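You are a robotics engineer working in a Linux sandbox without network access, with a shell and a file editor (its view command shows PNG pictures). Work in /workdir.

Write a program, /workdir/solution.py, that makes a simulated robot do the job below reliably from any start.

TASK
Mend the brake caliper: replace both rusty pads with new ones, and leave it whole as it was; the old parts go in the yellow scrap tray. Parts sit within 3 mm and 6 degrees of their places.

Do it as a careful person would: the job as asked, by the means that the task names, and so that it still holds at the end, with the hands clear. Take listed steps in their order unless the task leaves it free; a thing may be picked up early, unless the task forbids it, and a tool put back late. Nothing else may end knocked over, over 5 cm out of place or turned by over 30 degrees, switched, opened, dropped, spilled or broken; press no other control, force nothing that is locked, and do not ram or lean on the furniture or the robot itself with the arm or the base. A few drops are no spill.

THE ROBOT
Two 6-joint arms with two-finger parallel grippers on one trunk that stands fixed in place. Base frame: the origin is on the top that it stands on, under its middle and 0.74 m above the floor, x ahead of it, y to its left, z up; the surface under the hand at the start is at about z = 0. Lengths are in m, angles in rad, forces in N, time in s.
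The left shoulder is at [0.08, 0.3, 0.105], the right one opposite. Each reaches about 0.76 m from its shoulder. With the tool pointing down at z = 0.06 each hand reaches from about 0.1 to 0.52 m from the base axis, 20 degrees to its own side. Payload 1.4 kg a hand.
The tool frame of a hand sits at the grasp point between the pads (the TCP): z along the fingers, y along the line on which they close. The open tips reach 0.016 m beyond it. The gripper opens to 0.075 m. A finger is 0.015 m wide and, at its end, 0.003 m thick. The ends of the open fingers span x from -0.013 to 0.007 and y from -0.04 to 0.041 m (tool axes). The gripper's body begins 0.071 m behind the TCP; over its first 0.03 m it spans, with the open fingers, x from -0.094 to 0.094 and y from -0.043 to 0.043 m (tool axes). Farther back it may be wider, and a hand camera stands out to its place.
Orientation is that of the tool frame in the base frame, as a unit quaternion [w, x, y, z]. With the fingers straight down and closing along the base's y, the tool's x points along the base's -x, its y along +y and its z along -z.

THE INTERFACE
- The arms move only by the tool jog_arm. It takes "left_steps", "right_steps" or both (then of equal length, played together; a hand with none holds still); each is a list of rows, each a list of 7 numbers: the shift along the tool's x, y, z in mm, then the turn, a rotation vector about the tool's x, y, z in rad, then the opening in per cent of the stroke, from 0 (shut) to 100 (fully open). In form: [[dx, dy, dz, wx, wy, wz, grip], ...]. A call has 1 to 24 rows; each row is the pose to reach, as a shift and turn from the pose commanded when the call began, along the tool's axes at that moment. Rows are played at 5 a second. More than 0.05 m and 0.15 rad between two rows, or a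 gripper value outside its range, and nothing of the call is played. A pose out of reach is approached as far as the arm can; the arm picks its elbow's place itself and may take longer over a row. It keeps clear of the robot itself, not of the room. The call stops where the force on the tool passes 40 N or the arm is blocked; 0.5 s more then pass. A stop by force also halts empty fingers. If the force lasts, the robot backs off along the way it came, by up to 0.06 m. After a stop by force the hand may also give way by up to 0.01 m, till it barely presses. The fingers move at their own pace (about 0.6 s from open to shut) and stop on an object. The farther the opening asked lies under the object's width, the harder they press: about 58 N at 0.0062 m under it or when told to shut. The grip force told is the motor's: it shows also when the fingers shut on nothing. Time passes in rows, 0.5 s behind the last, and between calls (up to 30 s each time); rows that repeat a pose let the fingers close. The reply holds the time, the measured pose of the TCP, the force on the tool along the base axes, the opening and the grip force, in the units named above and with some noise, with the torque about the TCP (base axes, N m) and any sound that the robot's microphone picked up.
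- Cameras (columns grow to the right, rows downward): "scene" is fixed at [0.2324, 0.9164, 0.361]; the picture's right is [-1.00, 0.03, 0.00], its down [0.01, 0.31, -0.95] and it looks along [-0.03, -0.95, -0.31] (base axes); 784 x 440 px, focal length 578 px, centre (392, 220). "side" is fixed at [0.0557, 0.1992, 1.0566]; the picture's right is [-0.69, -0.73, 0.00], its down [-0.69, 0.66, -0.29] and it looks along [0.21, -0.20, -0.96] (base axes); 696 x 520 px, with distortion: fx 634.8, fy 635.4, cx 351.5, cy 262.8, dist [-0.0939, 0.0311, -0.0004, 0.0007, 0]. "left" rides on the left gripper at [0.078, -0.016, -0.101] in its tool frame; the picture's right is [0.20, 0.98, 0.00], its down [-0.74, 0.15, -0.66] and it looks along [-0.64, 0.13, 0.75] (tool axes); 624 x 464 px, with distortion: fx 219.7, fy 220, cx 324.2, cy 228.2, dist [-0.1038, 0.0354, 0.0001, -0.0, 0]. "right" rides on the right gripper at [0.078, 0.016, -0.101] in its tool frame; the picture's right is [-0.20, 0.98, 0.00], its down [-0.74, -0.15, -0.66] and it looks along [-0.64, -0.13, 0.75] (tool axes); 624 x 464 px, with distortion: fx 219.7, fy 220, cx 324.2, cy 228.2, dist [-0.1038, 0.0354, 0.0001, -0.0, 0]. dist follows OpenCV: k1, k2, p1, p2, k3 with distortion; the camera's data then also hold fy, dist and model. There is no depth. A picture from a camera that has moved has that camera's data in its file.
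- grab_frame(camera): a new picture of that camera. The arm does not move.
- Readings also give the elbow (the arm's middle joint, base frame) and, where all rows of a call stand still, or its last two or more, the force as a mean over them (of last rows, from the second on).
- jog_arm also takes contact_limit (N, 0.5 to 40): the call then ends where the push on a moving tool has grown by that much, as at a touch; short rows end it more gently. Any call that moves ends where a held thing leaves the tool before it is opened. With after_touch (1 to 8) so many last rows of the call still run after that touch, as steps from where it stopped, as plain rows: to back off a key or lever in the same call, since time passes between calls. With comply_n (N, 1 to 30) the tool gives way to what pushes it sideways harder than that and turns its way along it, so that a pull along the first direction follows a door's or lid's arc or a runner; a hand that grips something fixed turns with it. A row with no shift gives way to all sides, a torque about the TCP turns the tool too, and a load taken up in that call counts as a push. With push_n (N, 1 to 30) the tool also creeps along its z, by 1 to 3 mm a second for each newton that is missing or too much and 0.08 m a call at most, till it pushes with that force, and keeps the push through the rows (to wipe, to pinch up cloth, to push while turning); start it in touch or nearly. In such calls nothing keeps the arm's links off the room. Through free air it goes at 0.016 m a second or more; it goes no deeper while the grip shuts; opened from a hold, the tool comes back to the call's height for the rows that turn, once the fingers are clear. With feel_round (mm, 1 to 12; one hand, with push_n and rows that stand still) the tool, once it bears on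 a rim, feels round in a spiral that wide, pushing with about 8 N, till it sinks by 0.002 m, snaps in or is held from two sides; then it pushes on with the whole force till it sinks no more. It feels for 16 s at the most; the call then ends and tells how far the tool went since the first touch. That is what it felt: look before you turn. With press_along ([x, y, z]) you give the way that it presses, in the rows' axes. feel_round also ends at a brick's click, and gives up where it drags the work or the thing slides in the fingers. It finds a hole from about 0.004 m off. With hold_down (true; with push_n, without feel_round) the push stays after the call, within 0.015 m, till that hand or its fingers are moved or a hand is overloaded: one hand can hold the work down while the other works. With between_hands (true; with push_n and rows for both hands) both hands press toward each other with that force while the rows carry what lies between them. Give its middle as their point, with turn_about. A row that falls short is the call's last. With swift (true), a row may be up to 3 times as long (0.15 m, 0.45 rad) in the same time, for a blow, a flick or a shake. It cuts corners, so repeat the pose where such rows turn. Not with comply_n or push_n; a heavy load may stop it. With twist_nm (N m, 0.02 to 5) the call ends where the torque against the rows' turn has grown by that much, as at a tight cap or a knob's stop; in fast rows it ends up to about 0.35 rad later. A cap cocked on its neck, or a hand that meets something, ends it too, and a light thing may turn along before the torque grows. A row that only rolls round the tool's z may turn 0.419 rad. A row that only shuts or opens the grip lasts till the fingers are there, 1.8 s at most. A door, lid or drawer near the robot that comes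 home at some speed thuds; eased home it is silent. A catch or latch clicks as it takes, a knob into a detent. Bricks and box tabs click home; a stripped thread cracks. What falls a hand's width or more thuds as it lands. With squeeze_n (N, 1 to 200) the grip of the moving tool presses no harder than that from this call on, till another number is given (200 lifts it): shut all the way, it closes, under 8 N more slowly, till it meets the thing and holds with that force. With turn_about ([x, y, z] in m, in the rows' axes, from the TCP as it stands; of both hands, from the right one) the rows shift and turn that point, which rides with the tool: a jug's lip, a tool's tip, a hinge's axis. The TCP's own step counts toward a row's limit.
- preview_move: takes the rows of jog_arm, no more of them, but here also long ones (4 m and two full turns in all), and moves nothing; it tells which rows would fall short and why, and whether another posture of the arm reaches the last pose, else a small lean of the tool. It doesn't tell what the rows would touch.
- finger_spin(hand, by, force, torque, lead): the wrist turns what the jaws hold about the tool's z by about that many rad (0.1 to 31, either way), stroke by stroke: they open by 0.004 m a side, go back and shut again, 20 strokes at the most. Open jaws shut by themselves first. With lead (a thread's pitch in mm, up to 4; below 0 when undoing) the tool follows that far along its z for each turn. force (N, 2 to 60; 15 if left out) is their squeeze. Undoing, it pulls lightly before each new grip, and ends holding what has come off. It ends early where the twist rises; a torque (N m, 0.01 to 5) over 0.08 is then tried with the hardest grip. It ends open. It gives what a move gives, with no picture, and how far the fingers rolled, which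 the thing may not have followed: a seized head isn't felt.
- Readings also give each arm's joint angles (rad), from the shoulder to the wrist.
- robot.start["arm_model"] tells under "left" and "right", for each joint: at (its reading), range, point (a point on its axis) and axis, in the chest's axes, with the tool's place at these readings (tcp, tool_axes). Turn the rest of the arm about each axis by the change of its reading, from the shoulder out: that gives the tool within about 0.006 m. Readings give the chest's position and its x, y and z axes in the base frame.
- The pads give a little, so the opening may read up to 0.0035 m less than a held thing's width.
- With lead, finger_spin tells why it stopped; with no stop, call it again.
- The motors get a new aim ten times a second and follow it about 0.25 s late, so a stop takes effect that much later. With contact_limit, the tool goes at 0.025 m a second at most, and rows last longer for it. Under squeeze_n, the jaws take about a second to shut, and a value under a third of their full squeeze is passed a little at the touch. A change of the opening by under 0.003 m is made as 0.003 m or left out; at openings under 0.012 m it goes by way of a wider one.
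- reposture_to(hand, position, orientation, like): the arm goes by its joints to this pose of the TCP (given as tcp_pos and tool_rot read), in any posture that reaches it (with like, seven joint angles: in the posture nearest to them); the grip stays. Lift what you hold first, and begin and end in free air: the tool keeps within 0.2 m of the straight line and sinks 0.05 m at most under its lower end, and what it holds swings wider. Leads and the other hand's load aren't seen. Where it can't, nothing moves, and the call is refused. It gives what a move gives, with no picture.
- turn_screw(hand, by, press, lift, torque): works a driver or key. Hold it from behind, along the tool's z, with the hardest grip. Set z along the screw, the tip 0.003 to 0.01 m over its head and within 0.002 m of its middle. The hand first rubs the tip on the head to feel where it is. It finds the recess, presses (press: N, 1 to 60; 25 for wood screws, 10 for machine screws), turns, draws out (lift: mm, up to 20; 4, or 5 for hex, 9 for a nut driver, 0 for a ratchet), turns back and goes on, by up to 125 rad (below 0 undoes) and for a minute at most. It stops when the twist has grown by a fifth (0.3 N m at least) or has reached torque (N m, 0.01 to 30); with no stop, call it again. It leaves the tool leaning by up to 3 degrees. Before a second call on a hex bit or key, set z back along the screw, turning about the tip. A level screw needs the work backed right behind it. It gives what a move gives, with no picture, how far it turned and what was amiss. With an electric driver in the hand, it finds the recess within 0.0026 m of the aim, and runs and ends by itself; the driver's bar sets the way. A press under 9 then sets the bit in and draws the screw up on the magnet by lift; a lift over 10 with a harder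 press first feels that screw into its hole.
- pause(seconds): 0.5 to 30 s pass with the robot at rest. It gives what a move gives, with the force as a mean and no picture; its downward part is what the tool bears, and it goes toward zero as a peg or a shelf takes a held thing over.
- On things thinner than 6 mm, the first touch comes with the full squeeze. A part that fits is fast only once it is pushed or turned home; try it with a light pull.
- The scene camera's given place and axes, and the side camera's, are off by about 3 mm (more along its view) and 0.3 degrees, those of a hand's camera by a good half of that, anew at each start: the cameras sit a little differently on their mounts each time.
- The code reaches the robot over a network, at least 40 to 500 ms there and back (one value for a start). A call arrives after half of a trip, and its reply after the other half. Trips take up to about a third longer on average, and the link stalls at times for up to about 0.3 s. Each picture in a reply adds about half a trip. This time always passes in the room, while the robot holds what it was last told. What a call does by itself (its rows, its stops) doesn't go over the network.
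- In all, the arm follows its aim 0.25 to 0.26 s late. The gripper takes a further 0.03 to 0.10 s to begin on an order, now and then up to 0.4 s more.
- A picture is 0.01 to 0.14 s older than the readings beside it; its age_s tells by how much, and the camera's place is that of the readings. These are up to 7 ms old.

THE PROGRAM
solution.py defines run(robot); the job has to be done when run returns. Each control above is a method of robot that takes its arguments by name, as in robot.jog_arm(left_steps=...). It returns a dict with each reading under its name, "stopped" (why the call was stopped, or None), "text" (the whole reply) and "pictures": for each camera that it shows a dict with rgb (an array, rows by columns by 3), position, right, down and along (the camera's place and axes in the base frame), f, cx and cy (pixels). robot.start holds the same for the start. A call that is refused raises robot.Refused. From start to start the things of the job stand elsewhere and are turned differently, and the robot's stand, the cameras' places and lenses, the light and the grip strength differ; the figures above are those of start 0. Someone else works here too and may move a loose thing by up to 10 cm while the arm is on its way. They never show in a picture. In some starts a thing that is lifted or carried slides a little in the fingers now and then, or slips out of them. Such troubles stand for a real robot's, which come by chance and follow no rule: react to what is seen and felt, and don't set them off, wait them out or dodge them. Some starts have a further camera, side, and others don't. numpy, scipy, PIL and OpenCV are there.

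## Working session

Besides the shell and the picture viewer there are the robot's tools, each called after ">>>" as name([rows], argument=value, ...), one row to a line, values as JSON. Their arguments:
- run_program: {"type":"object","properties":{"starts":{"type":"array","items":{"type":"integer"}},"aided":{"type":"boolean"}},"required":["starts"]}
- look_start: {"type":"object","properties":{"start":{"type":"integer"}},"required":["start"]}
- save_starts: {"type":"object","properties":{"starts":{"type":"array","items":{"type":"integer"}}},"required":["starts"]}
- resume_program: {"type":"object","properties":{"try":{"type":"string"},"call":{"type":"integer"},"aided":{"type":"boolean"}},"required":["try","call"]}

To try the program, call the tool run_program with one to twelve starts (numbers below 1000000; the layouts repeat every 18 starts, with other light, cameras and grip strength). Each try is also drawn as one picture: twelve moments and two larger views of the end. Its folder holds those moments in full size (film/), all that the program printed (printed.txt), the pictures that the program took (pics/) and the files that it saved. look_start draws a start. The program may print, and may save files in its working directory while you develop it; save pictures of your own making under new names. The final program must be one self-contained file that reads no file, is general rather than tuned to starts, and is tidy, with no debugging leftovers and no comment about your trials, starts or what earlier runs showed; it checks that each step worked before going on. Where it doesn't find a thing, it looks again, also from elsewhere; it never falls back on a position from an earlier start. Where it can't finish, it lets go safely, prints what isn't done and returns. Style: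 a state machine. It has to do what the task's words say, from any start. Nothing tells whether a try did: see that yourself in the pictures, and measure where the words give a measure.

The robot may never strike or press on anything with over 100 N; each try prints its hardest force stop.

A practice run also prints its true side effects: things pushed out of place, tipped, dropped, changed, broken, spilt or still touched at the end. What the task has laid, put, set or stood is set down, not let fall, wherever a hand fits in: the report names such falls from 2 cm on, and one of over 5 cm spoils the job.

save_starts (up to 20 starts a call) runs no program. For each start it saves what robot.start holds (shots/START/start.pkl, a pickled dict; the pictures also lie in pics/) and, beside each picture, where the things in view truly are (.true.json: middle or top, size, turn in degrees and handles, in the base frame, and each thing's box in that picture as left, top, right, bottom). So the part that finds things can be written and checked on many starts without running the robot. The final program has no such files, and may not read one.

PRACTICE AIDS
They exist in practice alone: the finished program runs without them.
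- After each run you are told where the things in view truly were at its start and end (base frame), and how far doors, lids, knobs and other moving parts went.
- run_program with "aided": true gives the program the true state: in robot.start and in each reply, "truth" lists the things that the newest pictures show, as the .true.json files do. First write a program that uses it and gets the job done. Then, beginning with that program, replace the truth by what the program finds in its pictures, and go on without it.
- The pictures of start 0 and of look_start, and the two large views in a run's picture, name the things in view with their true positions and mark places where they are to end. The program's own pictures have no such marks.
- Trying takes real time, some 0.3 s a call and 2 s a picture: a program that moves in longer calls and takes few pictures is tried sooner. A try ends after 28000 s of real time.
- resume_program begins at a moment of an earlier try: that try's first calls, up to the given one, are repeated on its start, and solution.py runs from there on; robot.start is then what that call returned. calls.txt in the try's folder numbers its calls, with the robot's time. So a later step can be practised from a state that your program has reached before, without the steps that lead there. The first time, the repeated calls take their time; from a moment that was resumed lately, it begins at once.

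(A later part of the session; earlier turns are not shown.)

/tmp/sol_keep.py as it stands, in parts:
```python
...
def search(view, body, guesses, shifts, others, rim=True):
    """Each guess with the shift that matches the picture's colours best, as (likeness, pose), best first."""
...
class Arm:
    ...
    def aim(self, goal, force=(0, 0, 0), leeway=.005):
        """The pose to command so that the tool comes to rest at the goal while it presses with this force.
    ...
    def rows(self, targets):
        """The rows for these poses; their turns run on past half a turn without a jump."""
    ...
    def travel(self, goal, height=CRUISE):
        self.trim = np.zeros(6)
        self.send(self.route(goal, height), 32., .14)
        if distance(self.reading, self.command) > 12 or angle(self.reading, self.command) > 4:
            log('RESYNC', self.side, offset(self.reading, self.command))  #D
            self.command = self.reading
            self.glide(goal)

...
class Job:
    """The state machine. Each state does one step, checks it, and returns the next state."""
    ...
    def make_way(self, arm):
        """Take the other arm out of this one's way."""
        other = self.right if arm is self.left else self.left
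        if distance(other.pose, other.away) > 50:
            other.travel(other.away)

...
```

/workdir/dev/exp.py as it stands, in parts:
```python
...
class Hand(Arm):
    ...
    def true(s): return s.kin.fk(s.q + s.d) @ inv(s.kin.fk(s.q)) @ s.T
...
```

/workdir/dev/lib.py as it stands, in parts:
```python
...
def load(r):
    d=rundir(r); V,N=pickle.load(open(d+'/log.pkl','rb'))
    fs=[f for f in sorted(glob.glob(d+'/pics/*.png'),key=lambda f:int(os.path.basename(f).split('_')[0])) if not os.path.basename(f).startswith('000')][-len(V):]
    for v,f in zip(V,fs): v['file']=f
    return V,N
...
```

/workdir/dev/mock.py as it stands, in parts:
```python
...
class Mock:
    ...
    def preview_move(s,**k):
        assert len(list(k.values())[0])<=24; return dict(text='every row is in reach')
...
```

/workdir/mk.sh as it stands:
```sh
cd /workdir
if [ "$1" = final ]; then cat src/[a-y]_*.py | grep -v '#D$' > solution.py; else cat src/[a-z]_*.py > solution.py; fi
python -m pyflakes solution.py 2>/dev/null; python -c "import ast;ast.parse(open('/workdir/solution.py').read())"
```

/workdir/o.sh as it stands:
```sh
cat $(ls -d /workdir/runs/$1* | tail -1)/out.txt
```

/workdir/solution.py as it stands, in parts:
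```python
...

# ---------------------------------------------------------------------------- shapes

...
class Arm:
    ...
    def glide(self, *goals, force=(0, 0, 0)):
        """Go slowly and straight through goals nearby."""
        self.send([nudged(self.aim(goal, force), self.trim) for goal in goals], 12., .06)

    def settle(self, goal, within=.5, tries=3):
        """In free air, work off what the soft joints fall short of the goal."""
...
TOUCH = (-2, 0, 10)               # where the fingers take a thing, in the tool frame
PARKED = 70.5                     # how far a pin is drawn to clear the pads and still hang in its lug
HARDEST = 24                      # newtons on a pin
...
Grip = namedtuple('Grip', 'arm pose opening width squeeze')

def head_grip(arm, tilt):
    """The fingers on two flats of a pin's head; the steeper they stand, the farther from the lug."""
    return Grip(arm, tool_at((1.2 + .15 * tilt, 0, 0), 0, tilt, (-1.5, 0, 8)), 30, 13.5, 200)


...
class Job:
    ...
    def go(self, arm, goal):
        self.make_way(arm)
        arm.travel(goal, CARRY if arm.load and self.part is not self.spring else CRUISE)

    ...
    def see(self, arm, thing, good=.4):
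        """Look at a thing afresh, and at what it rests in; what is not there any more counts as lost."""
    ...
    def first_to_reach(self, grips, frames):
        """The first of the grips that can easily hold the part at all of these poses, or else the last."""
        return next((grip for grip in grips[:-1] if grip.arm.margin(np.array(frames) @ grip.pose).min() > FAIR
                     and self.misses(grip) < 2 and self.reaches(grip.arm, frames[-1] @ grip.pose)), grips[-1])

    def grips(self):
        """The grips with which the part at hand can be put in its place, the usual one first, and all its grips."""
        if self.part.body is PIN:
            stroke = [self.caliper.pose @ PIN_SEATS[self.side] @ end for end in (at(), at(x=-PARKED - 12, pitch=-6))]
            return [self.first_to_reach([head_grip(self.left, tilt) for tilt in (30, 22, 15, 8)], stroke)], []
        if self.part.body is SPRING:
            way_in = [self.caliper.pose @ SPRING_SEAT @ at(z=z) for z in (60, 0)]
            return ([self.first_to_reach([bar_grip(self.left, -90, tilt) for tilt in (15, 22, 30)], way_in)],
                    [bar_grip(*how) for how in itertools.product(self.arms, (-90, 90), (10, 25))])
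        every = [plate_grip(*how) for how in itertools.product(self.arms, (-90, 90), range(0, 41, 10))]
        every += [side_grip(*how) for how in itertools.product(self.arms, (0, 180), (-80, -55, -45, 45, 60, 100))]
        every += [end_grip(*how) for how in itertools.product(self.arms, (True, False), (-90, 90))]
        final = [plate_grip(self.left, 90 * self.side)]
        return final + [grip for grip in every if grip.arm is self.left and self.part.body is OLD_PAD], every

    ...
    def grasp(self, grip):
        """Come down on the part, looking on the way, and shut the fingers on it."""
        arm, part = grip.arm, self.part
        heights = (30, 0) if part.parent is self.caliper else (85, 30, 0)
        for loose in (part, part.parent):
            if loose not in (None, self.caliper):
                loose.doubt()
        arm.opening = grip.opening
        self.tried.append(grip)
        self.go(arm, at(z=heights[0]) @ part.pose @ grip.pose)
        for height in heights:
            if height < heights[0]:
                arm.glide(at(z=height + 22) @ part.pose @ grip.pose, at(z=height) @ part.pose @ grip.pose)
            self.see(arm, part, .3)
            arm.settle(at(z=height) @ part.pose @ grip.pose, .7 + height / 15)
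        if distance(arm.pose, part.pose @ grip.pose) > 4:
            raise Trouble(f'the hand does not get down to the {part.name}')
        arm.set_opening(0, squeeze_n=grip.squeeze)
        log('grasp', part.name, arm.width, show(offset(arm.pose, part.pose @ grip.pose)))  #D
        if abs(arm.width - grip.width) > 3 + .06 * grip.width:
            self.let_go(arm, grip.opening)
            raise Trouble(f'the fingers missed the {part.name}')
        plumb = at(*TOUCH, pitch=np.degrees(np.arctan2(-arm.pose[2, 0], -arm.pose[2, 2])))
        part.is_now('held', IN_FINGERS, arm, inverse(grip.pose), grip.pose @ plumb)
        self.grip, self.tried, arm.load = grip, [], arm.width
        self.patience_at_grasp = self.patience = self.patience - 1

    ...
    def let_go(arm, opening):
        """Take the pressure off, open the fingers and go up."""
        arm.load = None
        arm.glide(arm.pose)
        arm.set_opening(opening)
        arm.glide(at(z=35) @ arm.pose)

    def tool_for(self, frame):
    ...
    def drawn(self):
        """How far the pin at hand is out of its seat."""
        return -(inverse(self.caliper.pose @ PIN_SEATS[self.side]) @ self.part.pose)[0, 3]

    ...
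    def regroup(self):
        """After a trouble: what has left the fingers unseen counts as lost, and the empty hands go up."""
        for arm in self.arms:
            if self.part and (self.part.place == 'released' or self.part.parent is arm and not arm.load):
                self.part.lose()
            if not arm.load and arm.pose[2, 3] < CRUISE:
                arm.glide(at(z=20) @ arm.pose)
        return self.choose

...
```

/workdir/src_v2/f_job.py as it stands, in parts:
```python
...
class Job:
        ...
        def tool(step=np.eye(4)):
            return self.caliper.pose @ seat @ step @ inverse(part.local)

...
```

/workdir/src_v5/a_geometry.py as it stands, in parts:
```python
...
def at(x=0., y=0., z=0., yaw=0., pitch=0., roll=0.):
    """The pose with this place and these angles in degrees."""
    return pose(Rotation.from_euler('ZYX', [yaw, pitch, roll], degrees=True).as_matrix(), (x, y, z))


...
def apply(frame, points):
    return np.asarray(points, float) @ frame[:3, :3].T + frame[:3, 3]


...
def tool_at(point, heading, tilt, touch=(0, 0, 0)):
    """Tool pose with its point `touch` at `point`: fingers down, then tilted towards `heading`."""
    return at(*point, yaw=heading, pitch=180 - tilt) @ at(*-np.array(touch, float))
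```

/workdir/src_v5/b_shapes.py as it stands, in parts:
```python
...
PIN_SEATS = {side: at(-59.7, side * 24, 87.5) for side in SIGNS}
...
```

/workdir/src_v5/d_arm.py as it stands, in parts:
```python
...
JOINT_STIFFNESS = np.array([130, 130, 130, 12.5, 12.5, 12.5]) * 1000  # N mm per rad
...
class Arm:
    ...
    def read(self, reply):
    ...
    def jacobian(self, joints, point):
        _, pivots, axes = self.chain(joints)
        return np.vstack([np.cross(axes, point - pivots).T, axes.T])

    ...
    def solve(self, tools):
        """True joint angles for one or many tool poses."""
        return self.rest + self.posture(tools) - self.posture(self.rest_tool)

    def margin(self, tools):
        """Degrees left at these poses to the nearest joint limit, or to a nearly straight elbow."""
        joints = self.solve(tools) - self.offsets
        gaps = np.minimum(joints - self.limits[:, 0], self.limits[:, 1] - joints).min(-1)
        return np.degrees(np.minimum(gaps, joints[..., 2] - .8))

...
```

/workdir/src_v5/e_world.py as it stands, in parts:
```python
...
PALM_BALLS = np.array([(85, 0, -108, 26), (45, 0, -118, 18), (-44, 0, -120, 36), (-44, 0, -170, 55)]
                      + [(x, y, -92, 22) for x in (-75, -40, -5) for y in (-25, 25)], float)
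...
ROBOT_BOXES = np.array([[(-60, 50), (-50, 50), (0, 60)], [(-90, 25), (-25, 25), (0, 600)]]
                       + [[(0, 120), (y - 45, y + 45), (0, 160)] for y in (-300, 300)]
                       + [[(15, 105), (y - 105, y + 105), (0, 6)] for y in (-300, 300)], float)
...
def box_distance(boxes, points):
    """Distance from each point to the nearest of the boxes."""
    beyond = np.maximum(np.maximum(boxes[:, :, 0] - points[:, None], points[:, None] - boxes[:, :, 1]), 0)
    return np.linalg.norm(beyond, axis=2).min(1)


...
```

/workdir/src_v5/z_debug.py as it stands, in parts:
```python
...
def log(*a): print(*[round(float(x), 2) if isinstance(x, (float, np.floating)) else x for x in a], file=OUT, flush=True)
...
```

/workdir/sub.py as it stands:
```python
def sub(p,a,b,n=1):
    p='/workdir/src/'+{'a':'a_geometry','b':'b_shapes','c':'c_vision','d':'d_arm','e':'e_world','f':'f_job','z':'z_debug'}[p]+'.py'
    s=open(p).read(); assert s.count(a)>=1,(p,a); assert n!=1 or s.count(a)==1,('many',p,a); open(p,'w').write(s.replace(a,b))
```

```bash
cd /workdir && cat > dev/g1.py <<'E'
exec(open('/workdir/dev/mock.py').read())
m=Mock(0); a=m.arms['left']
print(np.degrees(a.limits).round())
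for cx,cy in [(260,50),(260,100),(260,150),(260,0),(310,-50),(310,0),(310,50),(360,-50),(360,50),(360,150)]:
  for side in (-1,1):
    row=[]
    for head,tilt in [(0,8),(0,30),(0,45),(0,55),(180,15),(180,30),(180,45)]:
        g=tool_at((1.2+.15*tilt,0,0),head,tilt,(-1.5,0,8))
        T=[at(cx,cy)@PIN_SEATS[side]@at(x=-d)@g for d in (0,46,82)]
        mg=a.margin(np.array(T)).min()
        J=a.jacobian(a.solve(T[1]),T[1][:3,3]); C=J@np.diag(1/JOINT_STIFFNESS)@J.T
        c=[1,2]; ce=C[0,0]-C[0,c]@np.linalg.solve(C[np.ix_(c,c)]+np.diag([.01,.01]),C[c,0])
        B=apply(T[2],PALM_BALLS[:,:3]); gap=(box_distance(ROBOT_BOXES,B)-PALM_BALLS[:,3]).min()
        row.append('m%3.0f g%3.0f c%.1f/%.1f'%(mg,gap,C[0,0],ce))
    print(cx,cy+24*side,' | '.join(row))
E
python dev/g1.py; python - <<'E'
import glob,json
S={}
for d in sorted(glob.glob('/workdir/shots/*')):
    k=int(d.split('/')[-1])
    if k>=18: continue
    f=glob.glob(d+'/pics/*scene*.true.json')[0]; t=json.load(open(f)); t=t['things'] if isinstance(t,dict) else t
    c=[x for x in t if x['name']=='pad spring']
    print(k,[round(v*1000) for v in c[0]['centre'][:2]] if c else None,end='; ')
E
```

```text
[[-148.  173.]
 [ -88.  118.]
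 [   2.  175.]
 [ -88.   88.]
 [   2.  178.]
 [-118.  118.]]
260 26 m 21 g-25 c3.4/3.2 | m 21 g-25 c2.9/2.4 | m 19 g-49 c2.3/1.6 | m 10 g-54 c2.0/1.2 | m -1 g 30 c3.3/3.2 | m-12 g 63 c3.3/2.9 | m-23 g 98 c2.8/2.0
260 74 m 20 g 23 c3.3/3.1 | m 21 g 13 c2.7/2.2 | m 17 g -6 c2.2/1.3 | m  7 g -6 c1.8/1.0 | m -6 g 35 c3.2/3.1 | m-17 g 67 c3.3/2.7 | m-29 g100 c2.9/1.7
260 76 m 20 g 25 c3.3/3.1 | m 21 g 14 c2.7/2.2 | m 17 g -4 c2.2/1.3 | m  7 g -4 c1.8/0.9 | m -6 g 36 c3.2/3.1 | m-17 g 67 c3.3/2.7 | m-29 g101 c2.9/1.7
260 124 m 19 g 73 c3.5/3.1 | m 18 g 55 c2.6/2.0 | m 13 g 44 c2.0/1.1 | m  1 g 44 c1.6/0.7 | m-13 g 68 c3.3/3.0 | m-24 g 91 c3.5/2.6 | m-35 g 98 c3.0/1.6
260 126 m 18 g 75 c3.5/3.1 | m 18 g 56 c2.6/1.9 | m 13 g 46 c2.0/1.1 | m  1 g 46 c1.6/0.7 | m-13 g 70 c3.3/3.0 | m-25 g 89 c3.5/2.6 | m-35 g 96 c3.0/1.6
260 174 m 15 g 40 c3.8/3.3 | m 13 g 36 c2.6/1.8 | m  5 g 34 c1.9/0.9 | m -7 g 34 c1.5/0.6 | m-23 g 44 c3.6/3.2 | m-33 g 46 c3.8/2.7 | m-42 g 57 c3.2/1.5
260 -24 m 19 g-26 c3.5/3.3 | m 20 g-26 c3.1/2.7 | m 18 g-50 c2.6/1.9 | m 13 g-55 c2.2/1.5 | m  3 g 30 c3.4/3.4 | m -7 g 63 c3.4/3.1 | m-19 g 98 c2.9/2.2
260 24 m 20 g-26 c3.4/3.2 | m 21 g-26 c2.9/2.4 | m 19 g-50 c2.4/1.6 | m 10 g-55 c2.0/1.2 | m -1 g 30 c3.3/3.2 | m-11 g 63 c3.3/2.9 | m-23 g 98 c2.8/2.0
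310 -74 m 11 g 40 c3.9/3.8 | m 21 g 26 c3.4/3.1 | m 23 g 19 c2.9/2.2 | m 23 g  3 c2.5/1.8 | m -1 g 82 c3.8/3.8 | m-19 g115 c3.8/3.5 | m-35 g150 c3.2/2.5
310 -26 m 17 g 18 c3.7/3.6 | m 25 g-10 c3.2/2.8 | m 27 g-18 c2.6/1.9 | m 27 g-24 c2.2/1.5 | m -4 g 80 c3.7/3.6 | m-13 g113 c3.6/3.3 | m-30 g148 c3.1/2.3
310 -24 m 17 g 18 c3.7/3.6 | m 25 g-10 c3.2/2.8 | m 27 g-18 c2.6/1.9 | m 27 g-24 c2.2/1.4 | m -4 g 80 c3.7/3.6 | m-13 g113 c3.6/3.2 | m-30 g148 c3.1/2.3
310 24 m 21 g 18 c3.7/3.5 | m 27 g-10 c3.1/2.5 | m 29 g-18 c2.4/1.6 | m 28 g-24 c2.0/1.1 | m -9 g 80 c3.6/3.4 | m-18 g113 c3.6/3.1 | m-28 g148 c3.0/2.1
310 26 m 21 g 18 c3.7/3.5 | m 27 g-10 c3.1/2.5 | m 29 g-18 c2.4/1.6 | m 28 g-24 c2.0/1.1 | m -9 g 80 c3.6/3.4 | m-18 g113 c3.6/3.1 | m-28 g148 c3.0/2.1
310 74 m 22 g 40 c3.8/3.4 | m 28 g 26 c3.0/2.2 | m 29 g 19 c2.2/1.3 | m 28 g  3 c1.8/0.9 | m-14 g 82 c3.7/3.4 | m-24 g115 c3.7/3.0 | m-33 g150 c3.1/1.9
360 -74 m  5 g 80 c4.1/4.0 | m 24 g 56 c3.6/3.2 | m 31 g 37 c2.9/2.2 | m 34 g 21 c2.5/1.7 | m -9 g132 c4.0/4.0 | m-26 g165 c3.9/3.6 | m-36 g184 c3.0/2.5
360 -26 m 14 g 68 c4.0/3.9 | m 29 g 40 c3.4/2.9 | m 36 g 32 c2.7/1.9 | m 34 g 14 c2.2/1.4 | m-10 g130 c4.0/3.8 | m-21 g163 c3.8/3.4 | m-39 g198 c3.2/2.3
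360 26 m 20 g 68 c4.0/3.8 | m 33 g 40 c3.3/2.6 | m 39 g 32 c2.5/1.6 | m 34 g 14 c2.0/1.1 | m-15 g130 c4.0/3.7 | m-23 g163 c3.8/3.3 | m-35 g198 c3.2/2.2
360 74 m 23 g 80 c4.1/3.8 | m 34 g 56 c3.3/2.3 | m 41 g 37 c2.4/1.3 | m 35 g 21 c1.8/0.8 | m-21 g132 c4.0/3.7 | m-29 g165 c3.9/3.2 | m-37 g184 c3.2/2.0
360 126 m 24 g107 c4.4/4.0 | m 35 g 95 c3.5/2.1 | m 39 g 70 c2.4/1.1 | m 33 g 60 c1.7/0.6 | m-28 g104 c4.3/3.9 | m-35 g125 c4.1/3.2 | m-42 g148 c3.3/1.9
360 174 m 23 g 60 c4.7/4.3 | m 34 g 55 c3.7/2.0 | m 32 g 46 c2.5/0.9 | m 26 g 41 c1.7/0.5 | m-36 g 69 c4.6/4.2 | m-42 g 96 c4.4/3.3 | m-47 g124 c3.5/1.8
0 [310, 50]; 1 [360, 100]; 10 [260, 100]; 11 [310, 50]; 12 [310, 50]; 13 [360, 100]; 14 [360, 50]; 15 [360, 150]; 16 [360, 150]; 17 [310, 0]; 2 [360, -50]; 3 [310, -50]; 4 [260, 100]; 5 [360, 100]; 6 [360, 100]; 7 [360, 150]; 8 [260, 100]; 9 [260, 50]; 
```

```bash
cd /workdir && cat > dev/g2.py <<'E'
exec(open('/workdir/dev/mock.py').read())
m=Mock(0)
for side_,cx,y in [('left',260,26),('right',260,26),('left',260,-24),('left',310,-74),('right',310,-74),('right',310,-26)]:
  a=m.arms[side_]
  print(side_,cx,y)
  for roll in (-30,0,20,40,60):
    row=[]
    for tilt in (8,20,30,40,50):
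        g=at(roll=-roll)@tool_at((1.2+.15*tilt,0,0),0,tilt,(-1.5,0,8))
        T=[at(cx,y-24)@PIN_SEATS[1]@at(x=-d)@g for d in (0,46,82)]
        mg=a.margin(np.array(T)).min()
        J=a.jacobian(a.solve(T[1]),T[1][:3,3]); C=J@np.diag(1/JOINT_STIFFNESS)@J.T
        c=[1,2]; ce=C[0,0]-C[0,c]@np.linalg.solve(C[np.ix_(c,c)]+np.diag([.01,.01]),C[c,0])
        cam=(T[2]@a.mount)[:3,3]
        row.append('m%3.0f cam%4.0f%4.0f c%.1f/%.1f'%(mg,cam[0],cam[1],C[0,0],ce))
    print('%3d'%roll,' | '.join(row))
E
python dev/g2.py; grep -n preview runs/028_start117/out.txt | head -3 | cut -c1-250; sed -n 1,60p runs/028_start117/calls.txt | cut -c1-110
```

```text
left 260 26
-30 m-11 cam  27 -37 c3.1/3.0 | m-10 cam  11 -26 c3.0/3.0 | m -9 cam   1 -15 c2.8/2.5 | m -9 cam  -5  -4 c2.5/2.0 | m-10 cam  -8   7 c2.2/1.5
  0 m 21 cam  27  10 c3.4/3.2 | m 22 cam  11  10 c3.1/3.0 | m 21 cam   1  10 c2.9/2.4 | m 20 cam  -5  10 c2.5/1.9 | m 16 cam  -8  10 c2.2/1.4
 20 m 41 cam  27  44 c3.5/3.3 | m 39 cam  11  37 c3.2/2.9 | m 32 cam   1  30 c2.9/2.2 | m 24 cam  -5  22 c2.5/1.6 | m 13 cam  -8  14 c2.2/1.1
 40 m 29 cam  27  76 c3.5/3.3 | m 26 cam  11  62 c3.3/2.7 | m 25 cam   1  49 c2.9/1.8 | m 23 cam  -5  35 c2.5/1.1 | m 11 cam  -8  20 c2.1/0.7
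 60 m  9 cam  27 102 c3.3/3.1 | m  7 cam  11  84 c3.2/2.1 | m  6 cam   1  66 c2.9/0.9 | m  5 cam  -5  46 c2.5/0.5 | m  5 cam  -8  26 c2.1/0.4
right 260 26
-30 m 44 cam  27  -9 c3.6/3.4 | m 37 cam  11   2 c3.4/3.1 | m 31 cam   1  12 c3.1/2.4 | m 24 cam  -5  23 c2.8/1.7 | m 15 cam  -8  35 c2.4/1.2
  0 m 19 cam  27  42 c3.5/3.4 | m 20 cam  11  42 c3.3/3.2 | m 20 cam   1  42 c3.1/2.7 | m 19 cam  -5  42 c2.8/2.2 | m 16 cam  -8  42 c2.4/1.7
 20 m -8 cam  27  74 c3.4/3.3 | m -5 cam  11  67 c3.3/3.2 | m -5 cam   1  60 c3.1/2.8 | m -5 cam  -5  52 c2.8/2.3 | m -6 cam  -8  44 c2.4/1.8
 40 m-39 cam  27 101 c3.3/3.1 | m-36 cam  11  87 c3.2/3.2 | m-31 cam   1  74 c3.1/2.8 | m-29 cam  -5  59 c2.8/2.3 | m-27 cam  -8  44 c2.4/1.8
 60 m-52 cam  27 118 c2.4/2.2 | m-52 cam  11 100 c2.5/2.5 | m-52 cam   1  82 c2.6/2.4 | m-53 cam  -5  62 c2.6/2.1 | m-50 cam  -8  42 c2.4/1.7
left 260 -24
-30 m-23 cam  27 -87 c3.3/3.2 | m-18 cam  11 -76 c3.2/3.2 | m-17 cam   1 -65 c3.0/2.8 | m-16 cam  -5 -54 c2.8/2.3 | m-16 cam  -8 -43 c2.4/1.8
  0 m 19 cam  27 -40 c3.5/3.3 | m 20 cam  11 -40 c3.3/3.2 | m 20 cam   1 -40 c3.1/2.7 | m 19 cam  -5 -40 c2.8/2.2 | m 16 cam  -8 -40 c2.4/1.7
 20 m 43 cam  27  -6 c3.6/3.4 | m 37 cam  11 -13 c3.4/3.1 | m 31 cam   1 -20 c3.1/2.5 | m 24 cam  -5 -28 c2.7/1.9 | m 16 cam  -8 -36 c2.4/1.4
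 40 m 35 cam  27  26 c3.6/3.4 | m 33 cam  11  12 c3.4/3.0 | m 31 cam   1  -1 c3.1/2.1 | m 24 cam  -5 -15 c2.7/1.4 | m 15 cam  -8 -30 c2.4/1.0
 60 m 15 cam  27  52 c3.5/3.3 | m 13 cam  11  34 c3.3/2.5 | m 12 cam   1  16 c3.1/1.3 | m 13 cam  -5  -4 c2.7/0.8 | m 14 cam  -8 -24 c2.4/0.6
left 310 -74
-30 m-31 cam  77-137 c3.1/3.0 | m-30 cam  61-126 c3.2/3.2 | m-29 cam  51-115 c3.2/3.1 | m-24 cam  45-104 c3.0/2.7 | m-20 cam  42 -93 c2.7/2.2
  0 m 11 cam  77 -90 c3.9/3.8 | m 18 cam  61 -90 c3.7/3.6 | m 21 cam  51 -90 c3.4/3.1 | m 23 cam  45 -90 c3.1/2.5 | m 23 cam  42 -90 c2.7/2.0
 20 m 40 cam  77 -56 c4.0/3.8 | m 44 cam  61 -63 c3.8/3.5 | m 40 cam  51 -70 c3.5/2.9 | m 36 cam  45 -78 c3.1/2.2 | m 31 cam  42 -86 c2.7/1.7
 40 m 48 cam  77 -24 c4.0/3.8 | m 43 cam  61 -38 c3.8/3.2 | m 39 cam  51 -51 c3.5/2.3 | m 35 cam  45 -65 c3.1/1.6 | m 31 cam  42 -80 c2.7/1.2
 60 m 28 cam  77   2 c3.8/3.7 | m 24 cam  61 -16 c3.7/2.8 | m 22 cam  51 -34 c3.4/1.6 | m 22 cam  45 -54 c3.1/1.0 | m 24 cam  42 -74 c2.7/0.8
right 310 -74
-30 m 37 cam  77-109 c4.1/3.7 | m 32 cam  61 -98 c3.8/2.9 | m 29 cam  51 -88 c3.2/1.9 | m 26 cam  45 -77 c2.6/1.1 | m 23 cam  42 -65 c2.0/0.7
  0 m 22 cam  77 -58 c3.8/3.4 | m 26 cam  61 -58 c3.4/3.0 | m 28 cam  51 -58 c3.0/2.2 | m 29 cam  45 -58 c2.5/1.6 | m 29 cam  42 -58 c2.0/1.1
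 20 m  4 cam  77 -26 c3.4/3.2 | m  7 cam  61 -33 c3.1/2.9 | m  9 cam  51 -40 c2.8/2.3 | m 11 cam  45 -48 c2.4/1.7 | m 11 cam  42 -56 c2.0/1.2
 40 m-15 cam  77   1 c3.1/2.9 | m-11 cam  61 -13 c3.0/2.8 | m -9 cam  51 -26 c2.7/2.3 | m -7 cam  45 -41 c2.4/1.8 | m -6 cam  42 -56 c2.0/1.3
 60 m-37 cam  77  18 c2.9/2.5 | m-30 cam  61  -0 c2.8/2.8 | m-26 cam  51 -18 c2.7/2.4 | m-24 cam  45 -38 c2.4/1.8 | m-21 cam  42 -58 c2.0/1.4
right 310 -26
-30 m 42 cam  77 -61 c3.9/3.6 | m 38 cam  61 -50 c3.7/3.0 | m 35 cam  51 -40 c3.2/2.1 | m 33 cam  45 -29 c2.7/1.3 | m 30 cam  42 -17 c2.2/0.9
  0 m 21 cam  77 -10 c3.7/3.5 | m 25 cam  61 -10 c3.4/3.1 | m 27 cam  51 -10 c3.1/2.5 | m 29 cam  45 -10 c2.6/1.8 | m 29 cam  42 -10 c2.2/1.3
 20 m -1 cam  77  22 c3.4/3.3 | m  3 cam  61  15 c3.2/3.1 | m  6 cam  51   8 c2.9/2.6 | m  7 cam  45   0 c2.6/2.0 | m  8 cam  42  -8 c2.2/1.5
 40 m-27 cam  77  49 c3.2/3.0 | m-19 cam  61  35 c3.1/3.0 | m-16 cam  51  22 c2.9/2.6 | m-13 cam  45   7 c2.6/2.1 | m-11 cam  42  -8 c2.2/1.6
 60 m-50 cam  77  66 c3.0/2.4 | m-47 cam  61  48 c3.0/3.0 | m-38 cam  51  30 c2.8/2.6 | m-33 cam  45  10 c2.5/2.1 | m-30 cam  42 -10 c2.2/1.6
32:preview left [115.  26.  94.] 15 left hand would fall short: row 13, 14, 15 (row 13: the arm would meet the robot's body; short by 0.011 m and 0.035 rad; no clear posture reaches the 
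33:preview left [114.  26.  94.] 14 left hand would fall short: row 13, 14 (row 13: the arm would meet the robot's body; short by 0.012 m and 0.035 rad; no clear posture reaches the last
34:preview left [114.  26.  95.] 14 left hand would fall short: row 13, 14 (row 13: the arm would meet the robot's body; short by 0.01 m and 0.017 rad; no clear posture reaches the last 
1 2.4 s jog_arm
2 2.7 s grab_frame
3 5.6 s jog_arm
4 6.0 s grab_frame
5 9.6 s jog_arm
6 9.9 s preview_move
7 12.8 s jog_arm
8 13.2 s grab_frame
9 14.9 s preview_move
10 16.8 s jog_arm
11 17.2 s grab_frame
12 18.2 s preview_move
13 21.5 s jog_arm
14 21.9 s grab_frame
15 26.9 s jog_arm
16 27.2 s preview_move
17 32.5 s jog_arm
18 32.8 s grab_frame
19 34.8 s preview_move
20 37.4 s jog_arm
21 37.8 s grab_frame
22 42.9 s preview_move
23 45.0 s jog_arm
24 45.5 s grab_frame
25 49.8 s jog_arm
26 50.1 s preview_move
27 50.5 s preview_move
28 51.0 s preview_move
29 56.3 s jog_arm
30 56.6 s grab_frame
31 58.6 s jog_arm
32 59.0 s grab_frame
33 60.6 s jog_arm
34 62.2 s jog_arm
35 63.3 s jog_arm
36 64.4 s jog_arm
37 65.5 s jog_arm
38 66.6 s jog_arm
39 67.6 s jog_arm
40 68.7 s jog_arm
41 69.8 s jog_arm
42 70.9 s jog_arm
43 72.0 s jog_arm
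44 73.0 s jog_arm
45 74.0 s jog_arm
46 75.1 s jog_arm
47 76.2 s jog_arm
48 77.2 s jog_arm
49 78.3 s jog_arm
50 79.3 s jog_arm
51 80.4 s jog_arm
52 81.5 s jog_arm
53 82.5 s jog_arm
54 83.6 s jog_arm
55 85.2 s jog_arm
56 85.6 s grab_frame
57 87.4 s jog_arm
58 88.4 s jog_arm
59 89.4 s jog_arm
60 90.5 s jog_arm
```

```bash
cd /workdir && cp solution.py sol_keep.py && cat src/[a-f]_*.py src/z_debug.py > solution.py && cat >> solution.py <<'E'

import re
def run(robot):
    job = Job(robot); a = job.left
    job.make_way(a)
    a.travel(tool_at((200, 60, 150), 0, 20))
    for y in (26, 0, -24):
      for tilt in (8, 30, 45):
        for roll in (0, 15, 30):
            g = at(roll=-roll) @ tool_at((1.2 + .15 * tilt, 0, 0), 0, tilt, (-1.5, 0, 8))
            T = [at(260, y - 24) @ PIN_SEATS[1] @ at(x=-d) @ g for d in range(0, 116, 5)]
            text = robot.preview_move(**a.rows([a.aim(t) for t in T]))['text']
            m = re.search(r'fall short: row (\d+)(.{0,200})', text)
            log(y, tilt, roll, 5 * (int(m[1]) - 1) if m else None, re.findall(r'\(row.{0,90}', text)[:1])
E
cat > /dev/null
```

```text
(no output)
```

>>> run_program(starts=[9], aided=true)

```text
start 9: the program ran to its end; ended at 12 s after 29 calls; force stops 0; side effects: none; picture: runs/029_start9/film.png
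truly, at the start (base frame, m): new blue pad middle [0.316, -0.225, 0.043], turned -60.0 degrees; new blue pad middle [0.377, -0.191, 0.043], turned -60.0 degrees; pad spring middle [0.26, 0.05, 0.087], turned -90.0 degrees; pad pin middle [0.252, 0.074, 0.087], turned -90.0 degrees; pad pin middle [0.252, 0.026, 0.087], turned -90.0 degrees; rusty pad middle [0.246, 0.05, 0.063], turned -90.0 degrees; rusty pad middle [0.274, 0.05, 0.063], turned 90.0 degrees; scrap top [0.22, 0.305, 0.004], turned -90.0 degrees; pad holder middle [0.346, -0.208, 0.013], turned -60.0 degrees; leaflet middle [0.484, 0.13, 0.133], turned -95.0 degrees; brake fluid bottle middle [0.58, -0.37, 0.088], turned -90.0 degrees; yellow scrap tray middle [0.22, 0.305, 0.014], turned -90.0 degrees; copper grease can middle [0.57, -0.47, 0.108], turned -105.0 degrees; brake pad box middle [0.57, 0.54, 0.038], turned -86.0 degrees; engine oil bottle middle [0.57, -0.7, 0.112], turned -82.0 degrees
truly, at the end (base frame, m): new blue pad middle [0.316, -0.225, 0.043], turned -60.0 degrees; new blue pad middle [0.377, -0.191, 0.043], turned -60.0 degrees; pad spring middle [0.26, 0.05, 0.087], turned -90.0 degrees; pad pin middle [0.252, 0.074, 0.087], turned -90.0 degrees; pad pin middle [0.252, 0.026, 0.087], turned -90.0 degrees; rusty pad middle [0.246, 0.05, 0.063], turned -90.0 degrees; rusty pad middle [0.274, 0.05, 0.063], turned 90.0 degrees; scrap top [0.22, 0.305, 0.004], turned -90.0 degrees; yellow scrap tray middle [0.22, 0.305, 0.014], turned -90.0 degrees; leaflet middle [0.484, 0.13, 0.133], turned -95.0 degrees; pad holder middle [0.346, -0.208, 0.013], turned -60.0 degrees; copper grease can middle [0.57, -0.47, 0.108], turned -105.0 degrees; brake fluid bottle middle [0.58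, -0.37, 0.088], turned -90.0 degrees; engine oil bottle middle [0.57, -0.7, 0.112], turned -82.0 degrees
```

```bash
cd /workdir && cp sol_keep.py solution.py; sh o.sh 029
```

```text
26 8 0 105 ["(row 22: the arm would meet the robot's body; short by 0.006 m and 0.0 rad; no clear posture r"]
26 8 15 None []
26 8 30 None []
26 30 0 60 ["(row 13: the arm would meet the robot's body; short by 0.006 m and 0.0 rad; no clear posture r"]
26 30 15 70 ["(row 15: the arm would meet the robot's body; short by 0.009 m and 0.0 rad; no clear posture r"]
26 30 30 None []
26 45 0 35 ["(row 8: the arm would meet the robot's body; short by 0.006 m and 0.0 rad; no clear posture re"]
26 45 15 35 ["(row 8: the arm would meet the robot's body; short by 0.006 m and 0.0 rad; no clear posture re"]
26 45 30 35 ["(row 8: the arm would meet the robot's body; short by 0.005 m and 0.0 rad; no clear posture re"]
0 8 0 105 ["(row 22: the arm would meet the robot's body; short by 0.004 m and 0.0 rad; no clear posture r"]
0 8 15 105 ["(row 22: the arm would meet the robot's body; short by 0.004 m and 0.0 rad; no clear posture r"]
0 8 30 None []
0 30 0 60 ["(row 13: the arm would meet the robot's body; short by 0.004 m and 0.0 rad; no clear posture r"]
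0 30 15 55 ["(row 12: the arm would meet the robot's body; short by 0.004 m and 0.0 rad; no clear posture r"]
0 30 30 60 ["(row 13: the arm would meet the robot's body; short by 0.004 m and 0.0 rad; no clear posture r"]
0 45 0 35 ["(row 8: the arm would meet the robot's body; short by 0.006 m and 0.0 rad; no clear posture re"]
0 45 15 35 ["(row 8: the arm would meet the robot's body; short by 0.006 m and 0.0 rad; no clear posture re"]
0 45 30 35 ["(row 8: the arm would meet the robot's body; short by 0.006 m and 0.0 rad; no clear posture re"]
-24 8 0 None []
-24 8 15 105 ["(row 22: the arm would meet the robot's body; short by 0.005 m and 0.0 rad; no clear posture r"]
-24 8 30 105 ["(row 22: the arm would meet the robot's body; short by 0.006 m and 0.0 rad; no clear posture r"]
-24 30 0 None []
-24 30 15 75 ["(row 16: the arm would meet the robot's body; short by 0.007 m and 0.0 rad; no clear posture r"]
-24 30 30 60 ["(row 13: the arm would meet the robot's body; short by 0.007 m and 0.0 rad; no clear posture r"]
-24 45 0 None []
-24 45 15 85 ["(row 18: the arm would meet the robot's body; short by 0.006 m and 0.0 rad; no clear posture r"]
-24 45 30 50 ["(row 11: the arm would meet the robot's body; short by 0.006 m and 0.0 rad; no clear posture r"]
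```

```bash
cd /workdir && cat sub.py && python - <<'E'
exec(open('/workdir/sub.py').read())
sub('f','''def head_grip(arm, tilt):
    """The fingers on two flats of a pin's head; the steeper they stand, the farther from the lug."""
    return Grip(arm, tool_at((1.2 + .15 * tilt, 0, 0), 0, tilt, (-1.5, 0, 8)), 30, 13.5, 200)
''','''def head_grip(arm, tilt, roll=0):
    """The fingers on a pin's head. Tilted and rolled, the soft wrist springs back least as the pin comes loose."""
    return Grip(arm, at(roll=-roll) @ tool_at((1.2 + .15 * tilt, 0, 0), 0, tilt, (-1.5, 0, 8)), 30 - roll / 6, 13.5, 200)
''')
sub('f','''            return [self.first_to_reach([head_grip(self.left, tilt) for tilt in (30, 22, 15, 8)], stroke)], []
''','''            stances = [(30, 40)] * (self.goal == 'parked' and self.drawn() < 55) + [(30,), (22,), (15,), (8,)]
            return [self.first_to_reach([head_grip(self.left, *stance) for stance in stances], stroke)], []
''')
sub('f','''        self.go(arm, at(z=heights[0]) @ part.pose @ grip.pose)
        for height in heights:
            if height < heights[0]:
                arm.glide(at(z=height + 22) @ part.pose @ grip.pose, at(z=height) @ part.pose @ grip.pose)
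            self.see(arm, part, .3)
            arm.settle(at(z=height) @ part.pose @ grip.pose, .7 + height / 15)
''','''        self.go(arm, raised(part.pose @ grip.pose, heights[0]))
        for height in heights:
            if height < heights[0]:
                arm.glide(raised(part.pose @ grip.pose, height + 22), raised(part.pose @ grip.pose, height))
            self.see(arm, part, .3)
            arm.settle(raised(part.pose @ grip.pose, height), .7 + height / 15)
''')
sub('f','''        arm.glide(at(z=35) @ arm.pose)
''','''        arm.glide(raised(arm.pose, 35))
''')
sub('f','''                arm.glide(at(z=20) @ arm.pose)
''','''                arm.glide(raised(arm.pose, 20))
''')
sub('a','''# ---------------------------------------------------------------------------- shapes''','''def raised(tool, length):
    """The tool moved up, as steeply as its fingers can slide past what is between them."""
    up = np.array([0, 0, 1]) - tool[2, 1] * tool[:3, 1]
    return at(*length * up / np.linalg.norm(up)) @ tool


# ---------------------------------------------------------------------------- shapes''') if 'shapes' in open('/workdir/src/a_geometry.py').read() else open('/workdir/src/a_geometry.py','a').write('''def raised(tool, length):
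    """The tool moved up, as steeply as its fingers can slide past what is between them."""
    up = np.array([0, 0, 1]) - tool[2, 1] * tool[:3, 1]
    return at(*length * up / np.linalg.norm(up)) @ tool


''')
E
tail -16 src/a_geometry.py; sh mk.sh; cat >> solution.py <<'E'


_choose = Job.choose
def choose(self):
    if all(p.place == 'parked' for p in self.pins.values()) and not getattr(self, 'half', 0):
        self.half = 1
        self.spring.place = 'seated'
        for p in self.old_pads.values(): p.place = 'tray'
        for p in self.new_pads.values(): p.place = 'seated'
    return _choose(self)
Job.choose = choose
E
tail -12 solution.py > dev/pins_only.py
```

```text
def sub(p,a,b,n=1):
    p='/workdir/src/'+{'a':'a_geometry','b':'b_shapes','c':'c_vision','d':'d_arm','e':'e_world','f':'f_job','z':'z_debug'}[p]+'.py'
    s=open(p).read(); assert s.count(a)>=1,(p,a); assert n!=1 or s.count(a)==1,('many',p,a); open(p,'w').write(s.replace(a,b))

def yaw_of(frame):
    return np.degrees(np.arctan2(frame[1, 0], frame[0, 0]))


def tool_at(point, heading, tilt, touch=(0, 0, 0)):
    """Tool pose with its point `touch` at `point`: fingers down, then tilted towards `heading`."""
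    return at(*point, yaw=heading, pitch=180 - tilt) @ at(*-np.array(touch, float))


def raised(tool, length):
    """The tool moved up, as steeply as its fingers can slide past what is between them."""
    up = np.array([0, 0, 1]) - tool[2, 1] * tool[:3, 1]
    return at(*length * up / np.linalg.norm(up)) @ tool
```

>>> run_program(starts=[117,111], aided=true)

```text
start 117: the program crashed; ended at 45 s after 24 calls; force stops 0; side effects: none; picture: runs/030_start117/film.png
truly, at the start (base frame, m): new blue pad middle [0.316, -0.225, 0.043], turned -60.0 degrees; new blue pad middle [0.377, -0.191, 0.043], turned -60.0 degrees; pad spring middle [0.26, 0.05, 0.087], turned -90.0 degrees; pad pin middle [0.252, 0.074, 0.087], turned -90.0 degrees; pad pin middle [0.252, 0.026, 0.087], turned -90.0 degrees; rusty pad middle [0.246, 0.05, 0.063], turned -90.0 degrees; rusty pad middle [0.274, 0.05, 0.063], turned 90.0 degrees; scrap top [0.22, 0.305, 0.004], turned -90.0 degrees; pad holder middle [0.346, -0.208, 0.013], turned -60.0 degrees; leaflet middle [0.484, 0.13, 0.133], turned -95.0 degrees; brake fluid bottle middle [0.58, -0.37, 0.088], turned -90.0 degrees; yellow scrap tray middle [0.22, 0.305, 0.014], turned -90.0 degrees; copper grease can middle [0.57, -0.47, 0.108], turned -105.0 degrees; brake pad box middle [0.57, 0.54, 0.038], turned -86.0 degrees; engine oil bottle middle [0.57, -0.7, 0.112], turned -82.0 degrees
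truly, at the end (base frame, m): new blue pad middle [0.316, -0.225, 0.043], turned -60.0 degrees; new blue pad middle [0.377, -0.191, 0.043], turned -60.0 degrees; pad spring middle [0.26, 0.05, 0.087], turned -90.0 degrees; pad pin middle [0.252, 0.074, 0.087], turned -90.0 degrees; pad pin middle [0.252, 0.026, 0.087], turned -90.0 degrees; rusty pad middle [0.246, 0.05, 0.063], turned -90.0 degrees; rusty pad middle [0.274, 0.05, 0.063], turned 90.0 degrees; scrap top [0.22, 0.305, 0.004], turned -90.0 degrees; pad holder middle [0.346, -0.208, 0.013], turned -60.0 degrees; yellow scrap tray middle [0.22, 0.305, 0.014], turned -90.0 degrees; brake fluid bottle middle [0.58, -0.37, 0.088], turned -90.0 degrees; copper grease can middle [0.57, -0.47, 0.108], turned -105.0 degrees; brake pad box middle [0.57, 0.54, 0.038], turned -86.0 degrees; leaflet middle [0.484, 0.13, 0.133], turned -95.0 degrees
Traceback (most recent call last):
  File "solution.py", line 1664, in run
    state = state()
  File "solution.py", line 1463, in take
    part, (final, every) = self.part, self.grips()
                                      ~~~~~~~~~~^^
  File "solution.py", line 1275, in grips
    stances = [(30, 40)] * (self.goal == 'parked' and self.drawn() < 55) + [(30,), (22,), (15,), (8,)]
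              ~~~~~~~~~~~^~~~~~~~~~~~~~~~~~~~~~~~~~~~~~~~~~~~~~~~~~~~~~~
TypeError: can't multiply sequence by non-int of type 'numpy.bool'

start 111: the program crashed; ended at 61 s after 29 calls; force stops 0; side effects: none; picture: runs/030_start111/film.png
truly, at the start (base frame, m): new blue pad middle [0.33, -0.314, 0.043], turned -79.0 degrees; new blue pad middle [0.399, -0.3, 0.043], turned -79.0 degrees; pad spring middle [0.31, -0.05, 0.087], turned -90.0 degrees; pad pin middle [0.302, -0.026, 0.087], turned -90.0 degrees; pad pin middle [0.302, -0.074, 0.087], turned -90.0 degrees; rusty pad middle [0.296, -0.05, 0.063], turned -90.0 degrees; rusty pad middle [0.324, -0.05, 0.063], turned 90.0 degrees; scrap top [0.27, 0.205, 0.004], turned -90.0 degrees; pad holder middle [0.365, -0.307, 0.013], turned -79.0 degrees; yellow scrap tray middle [0.27, 0.205, 0.014], turned -90.0 degrees; brake pad box middle [0.62, 0.44, 0.038], turned -86.0 degrees; brake fluid bottle middle [0.63, -0.47, 0.088], turned -90.0 degrees; leaflet middle [0.528, 0.017, 0.133], turned -96.0 degrees; copper grease can middle [0.62, -0.57, 0.108], turned -105.0 degrees
truly, at the end (base frame, m): new blue pad middle [0.33, -0.314, 0.043], turned -79.0 degrees; new blue pad middle [0.399, -0.3, 0.043], turned -79.0 degrees; pad spring middle [0.31, -0.05, 0.087], turned -90.0 degrees; pad pin middle [0.302, -0.026, 0.087], turned -90.0 degrees; pad pin middle [0.302, -0.074, 0.087], turned -90.0 degrees; rusty pad middle [0.296, -0.05, 0.063], turned -90.0 degrees; rusty pad middle [0.324, -0.05, 0.063], turned 90.0 degrees; scrap top [0.27, 0.205, 0.004], turned -90.0 degrees; pad holder middle [0.365, -0.307, 0.013], turned -79.0 degrees; yellow scrap tray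 middle [0.27, 0.205, 0.014], turned -90.0 degrees; brake fluid bottle middle [0.63, -0.47, 0.088], turned -90.0 degrees; leaflet middle [0.528, 0.017, 0.133], turned -96.0 degrees; copper grease can middle [0.62, -0.57, 0.108], turned -105.0 degrees; brake pad box middle [0.62, 0.44, 0.038], turned -86.0 degrees
Traceback (most recent call last):
  File "solution.py", line 1664, in run
    state = state()
  File "solution.py", line 1463, in take
    part, (final, every) = self.part, self.grips()
                                      ~~~~~~~~~~^^
  File "solution.py", line 1275, in grips
    stances = [(30, 40)] * (self.goal == 'parked' and self.drawn() < 55) + [(30,), (22,), (15,), (8,)]
              ~~~~~~~~~~~^~~~~~~~~~~~~~~~~~~~~~~~~~~~~~~~~~~~~~~~~~~~~~~
TypeError: can't multiply sequence by non-int of type 'numpy.bool'
```

```bash
cd /workdir && python - <<'E'
exec(open('/workdir/sub.py').read())
sub('f','''            stances = [(30, 40)] * (self.goal == 'parked' and self.drawn() < 55) + [(30,), (22,), (15,), (8,)]
            return [self.first_to_reach([head_grip(self.left, *stance) for stance in stances], stroke)], []
''','''            grips = [head_grip(self.left, tilt) for tilt in (30, 22, 15, 8)]
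            if self.goal == 'parked' and self.drawn() < LOOSE:
                grips.insert(0, head_grip(self.left, 30, 40))
            return [self.first_to_reach(grips, stroke)], []
''')
sub('f','''PARKED = 70.5 ''','''LOOSE = 55                        # how far a pin is drawn till it slides freely
PARKED = 70.5 ''')
E
sh mk.sh; cat dev/pins_only.py >> solution.py; tail -14 solution.py; cat dev/m1.py
```

```text
    if end: log('cpu', time.process_time() - T0, 'clock', LAST['r'].get('clock'))
    pickle.dump((VIEWS, NOTES), open('log.pkl', 'wb'))
    pickle.dump((VIEWS, NOTES), open('log.pkl', 'wb'))


_choose = Job.choose
def choose(self):
    if all(p.place == 'parked' for p in self.pins.values()) and not getattr(self, 'half', 0):
        self.half = 1
        self.spring.place = 'seated'
        for p in self.old_pads.values(): p.place = 'tray'
        for p in self.new_pads.values(): p.place = 'seated'
    return _choose(self)
Job.choose = choose
exec(open('/workdir/dev/mock.py').read())
for k in sys.argv[1:]:
    OUT=open(f'/tmp/mock_L{k}.txt','w'); m=Mock(int(k)); run(m); print(k,end=': '); m.report(); sys.stdout.flush()
```

>>> run_program(starts=[117,111], aided=true)

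```text
start 117: the program ran to its end; ended at 253 s after 196 calls; force stops 0; side effects: none; picture: runs/031_start117/film.png
truly, at the start (base frame, m): new blue pad middle [0.316, -0.225, 0.043], turned -60.0 degrees; new blue pad middle [0.377, -0.191, 0.043], turned -60.0 degrees; pad spring middle [0.26, 0.05, 0.087], turned -90.0 degrees; pad pin middle [0.252, 0.074, 0.087], turned -90.0 degrees; pad pin middle [0.252, 0.026, 0.087], turned -90.0 degrees; rusty pad middle [0.246, 0.05, 0.063], turned -90.0 degrees; rusty pad middle [0.274, 0.05, 0.063], turned 90.0 degrees; scrap top [0.22, 0.305, 0.004], turned -90.0 degrees; pad holder middle [0.346, -0.208, 0.013], turned -60.0 degrees; leaflet middle [0.484, 0.13, 0.133], turned -95.0 degrees; brake fluid bottle middle [0.58, -0.37, 0.088], turned -90.0 degrees; yellow scrap tray middle [0.22, 0.305, 0.014], turned -90.0 degrees; copper grease can middle [0.57, -0.47, 0.108], turned -105.0 degrees; brake pad box middle [0.57, 0.54, 0.038], turned -86.0 degrees; engine oil bottle middle [0.57, -0.7, 0.112], turned -82.0 degrees
truly, at the end (base frame, m): new blue pad middle [0.316, -0.225, 0.043], turned -60.0 degrees; new blue pad middle [0.377, -0.191, 0.043], turned -60.0 degrees; pad spring middle [0.26, 0.05, 0.087], turned -90.0 degrees; pad pin middle [0.252, 0.074, 0.087], turned -90.0 degrees; pad pin middle [0.252, 0.026, 0.087], turned -90.0 degrees; rusty pad middle [0.246, 0.05, 0.063], turned -90.0 degrees; rusty pad middle [0.274, 0.05, 0.063], turned 90.0 degrees; scrap top [0.22, 0.305, 0.004], turned -90.0 degrees; yellow scrap tray middle [0.22, 0.305, 0.014], turned -90.0 degrees; pad holder middle [0.346, -0.208, 0.013], turned -60.0 degrees; copper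 grease can middle [0.57, -0.47, 0.108], turned -105.0 degrees; brake pad box middle [0.57, 0.54, 0.038], turned -86.0 degrees; brake fluid bottle middle [0.58, -0.37, 0.088], turned -90.0 degrees; engine oil bottle middle [0.57, -0.7, 0.112], turned -82.0 degrees
Both pads are replaced, and the caliper is whole again.

start 111: the program ran to its end; ended at 259 s after 196 calls; force stops 0; side effects: none; picture: runs/031_start111/film.png
truly, at the start (base frame, m): new blue pad middle [0.33, -0.314, 0.043], turned -79.0 degrees; new blue pad middle [0.399, -0.3, 0.043], turned -79.0 degrees; pad spring middle [0.31, -0.05, 0.087], turned -90.0 degrees; pad pin middle [0.302, -0.026, 0.087], turned -90.0 degrees; pad pin middle [0.302, -0.074, 0.087], turned -90.0 degrees; rusty pad middle [0.296, -0.05, 0.063], turned -90.0 degrees; rusty pad middle [0.324, -0.05, 0.063], turned 90.0 degrees; scrap top [0.27, 0.205, 0.004], turned -90.0 degrees; pad holder middle [0.365, -0.307, 0.013], turned -79.0 degrees; yellow scrap tray middle [0.27, 0.205, 0.014], turned -90.0 degrees; brake pad box middle [0.62, 0.44, 0.038], turned -86.0 degrees; brake fluid bottle middle [0.63, -0.47, 0.088], turned -90.0 degrees; leaflet middle [0.528, 0.017, 0.133], turned -96.0 degrees; copper grease can middle [0.62, -0.57, 0.108], turned -105.0 degrees
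truly, at the end (base frame, m): new blue pad middle [0.33, -0.314, 0.043], turned -79.0 degrees; new blue pad middle [0.399, -0.3, 0.043], turned -79.0 degrees; pad spring middle [0.31, -0.05, 0.087], turned -90.0 degrees; pad pin middle [0.302, -0.026, 0.087], turned -90.0 degrees; pad pin middle [0.302, -0.074, 0.087], turned -90.0 degrees; rusty pad middle [0.296, -0.05, 0.063], turned -90.0 degrees; rusty pad middle [0.324, -0.05, 0.063], turned 90.0 degrees; scrap top [0.27, 0.205, 0.004], turned -90.0 degrees; pad holder middle [0.365, -0.307, 0.013], turned -79.0 degrees; yellow scrap tray middle [0.27, 0.205, 0.014], turned -90.0 degrees; copper grease can middle [0.62, -0.57, 0.108], turned -105.0 degrees; brake pad box middle [0.62, 0.44, 0.038], turned -86.0 degrees; brake fluid bottle middle [0.63, -0.47, 0.088], turned -90.0 degrees
Both pads are replaced, and the caliper is whole again.
```

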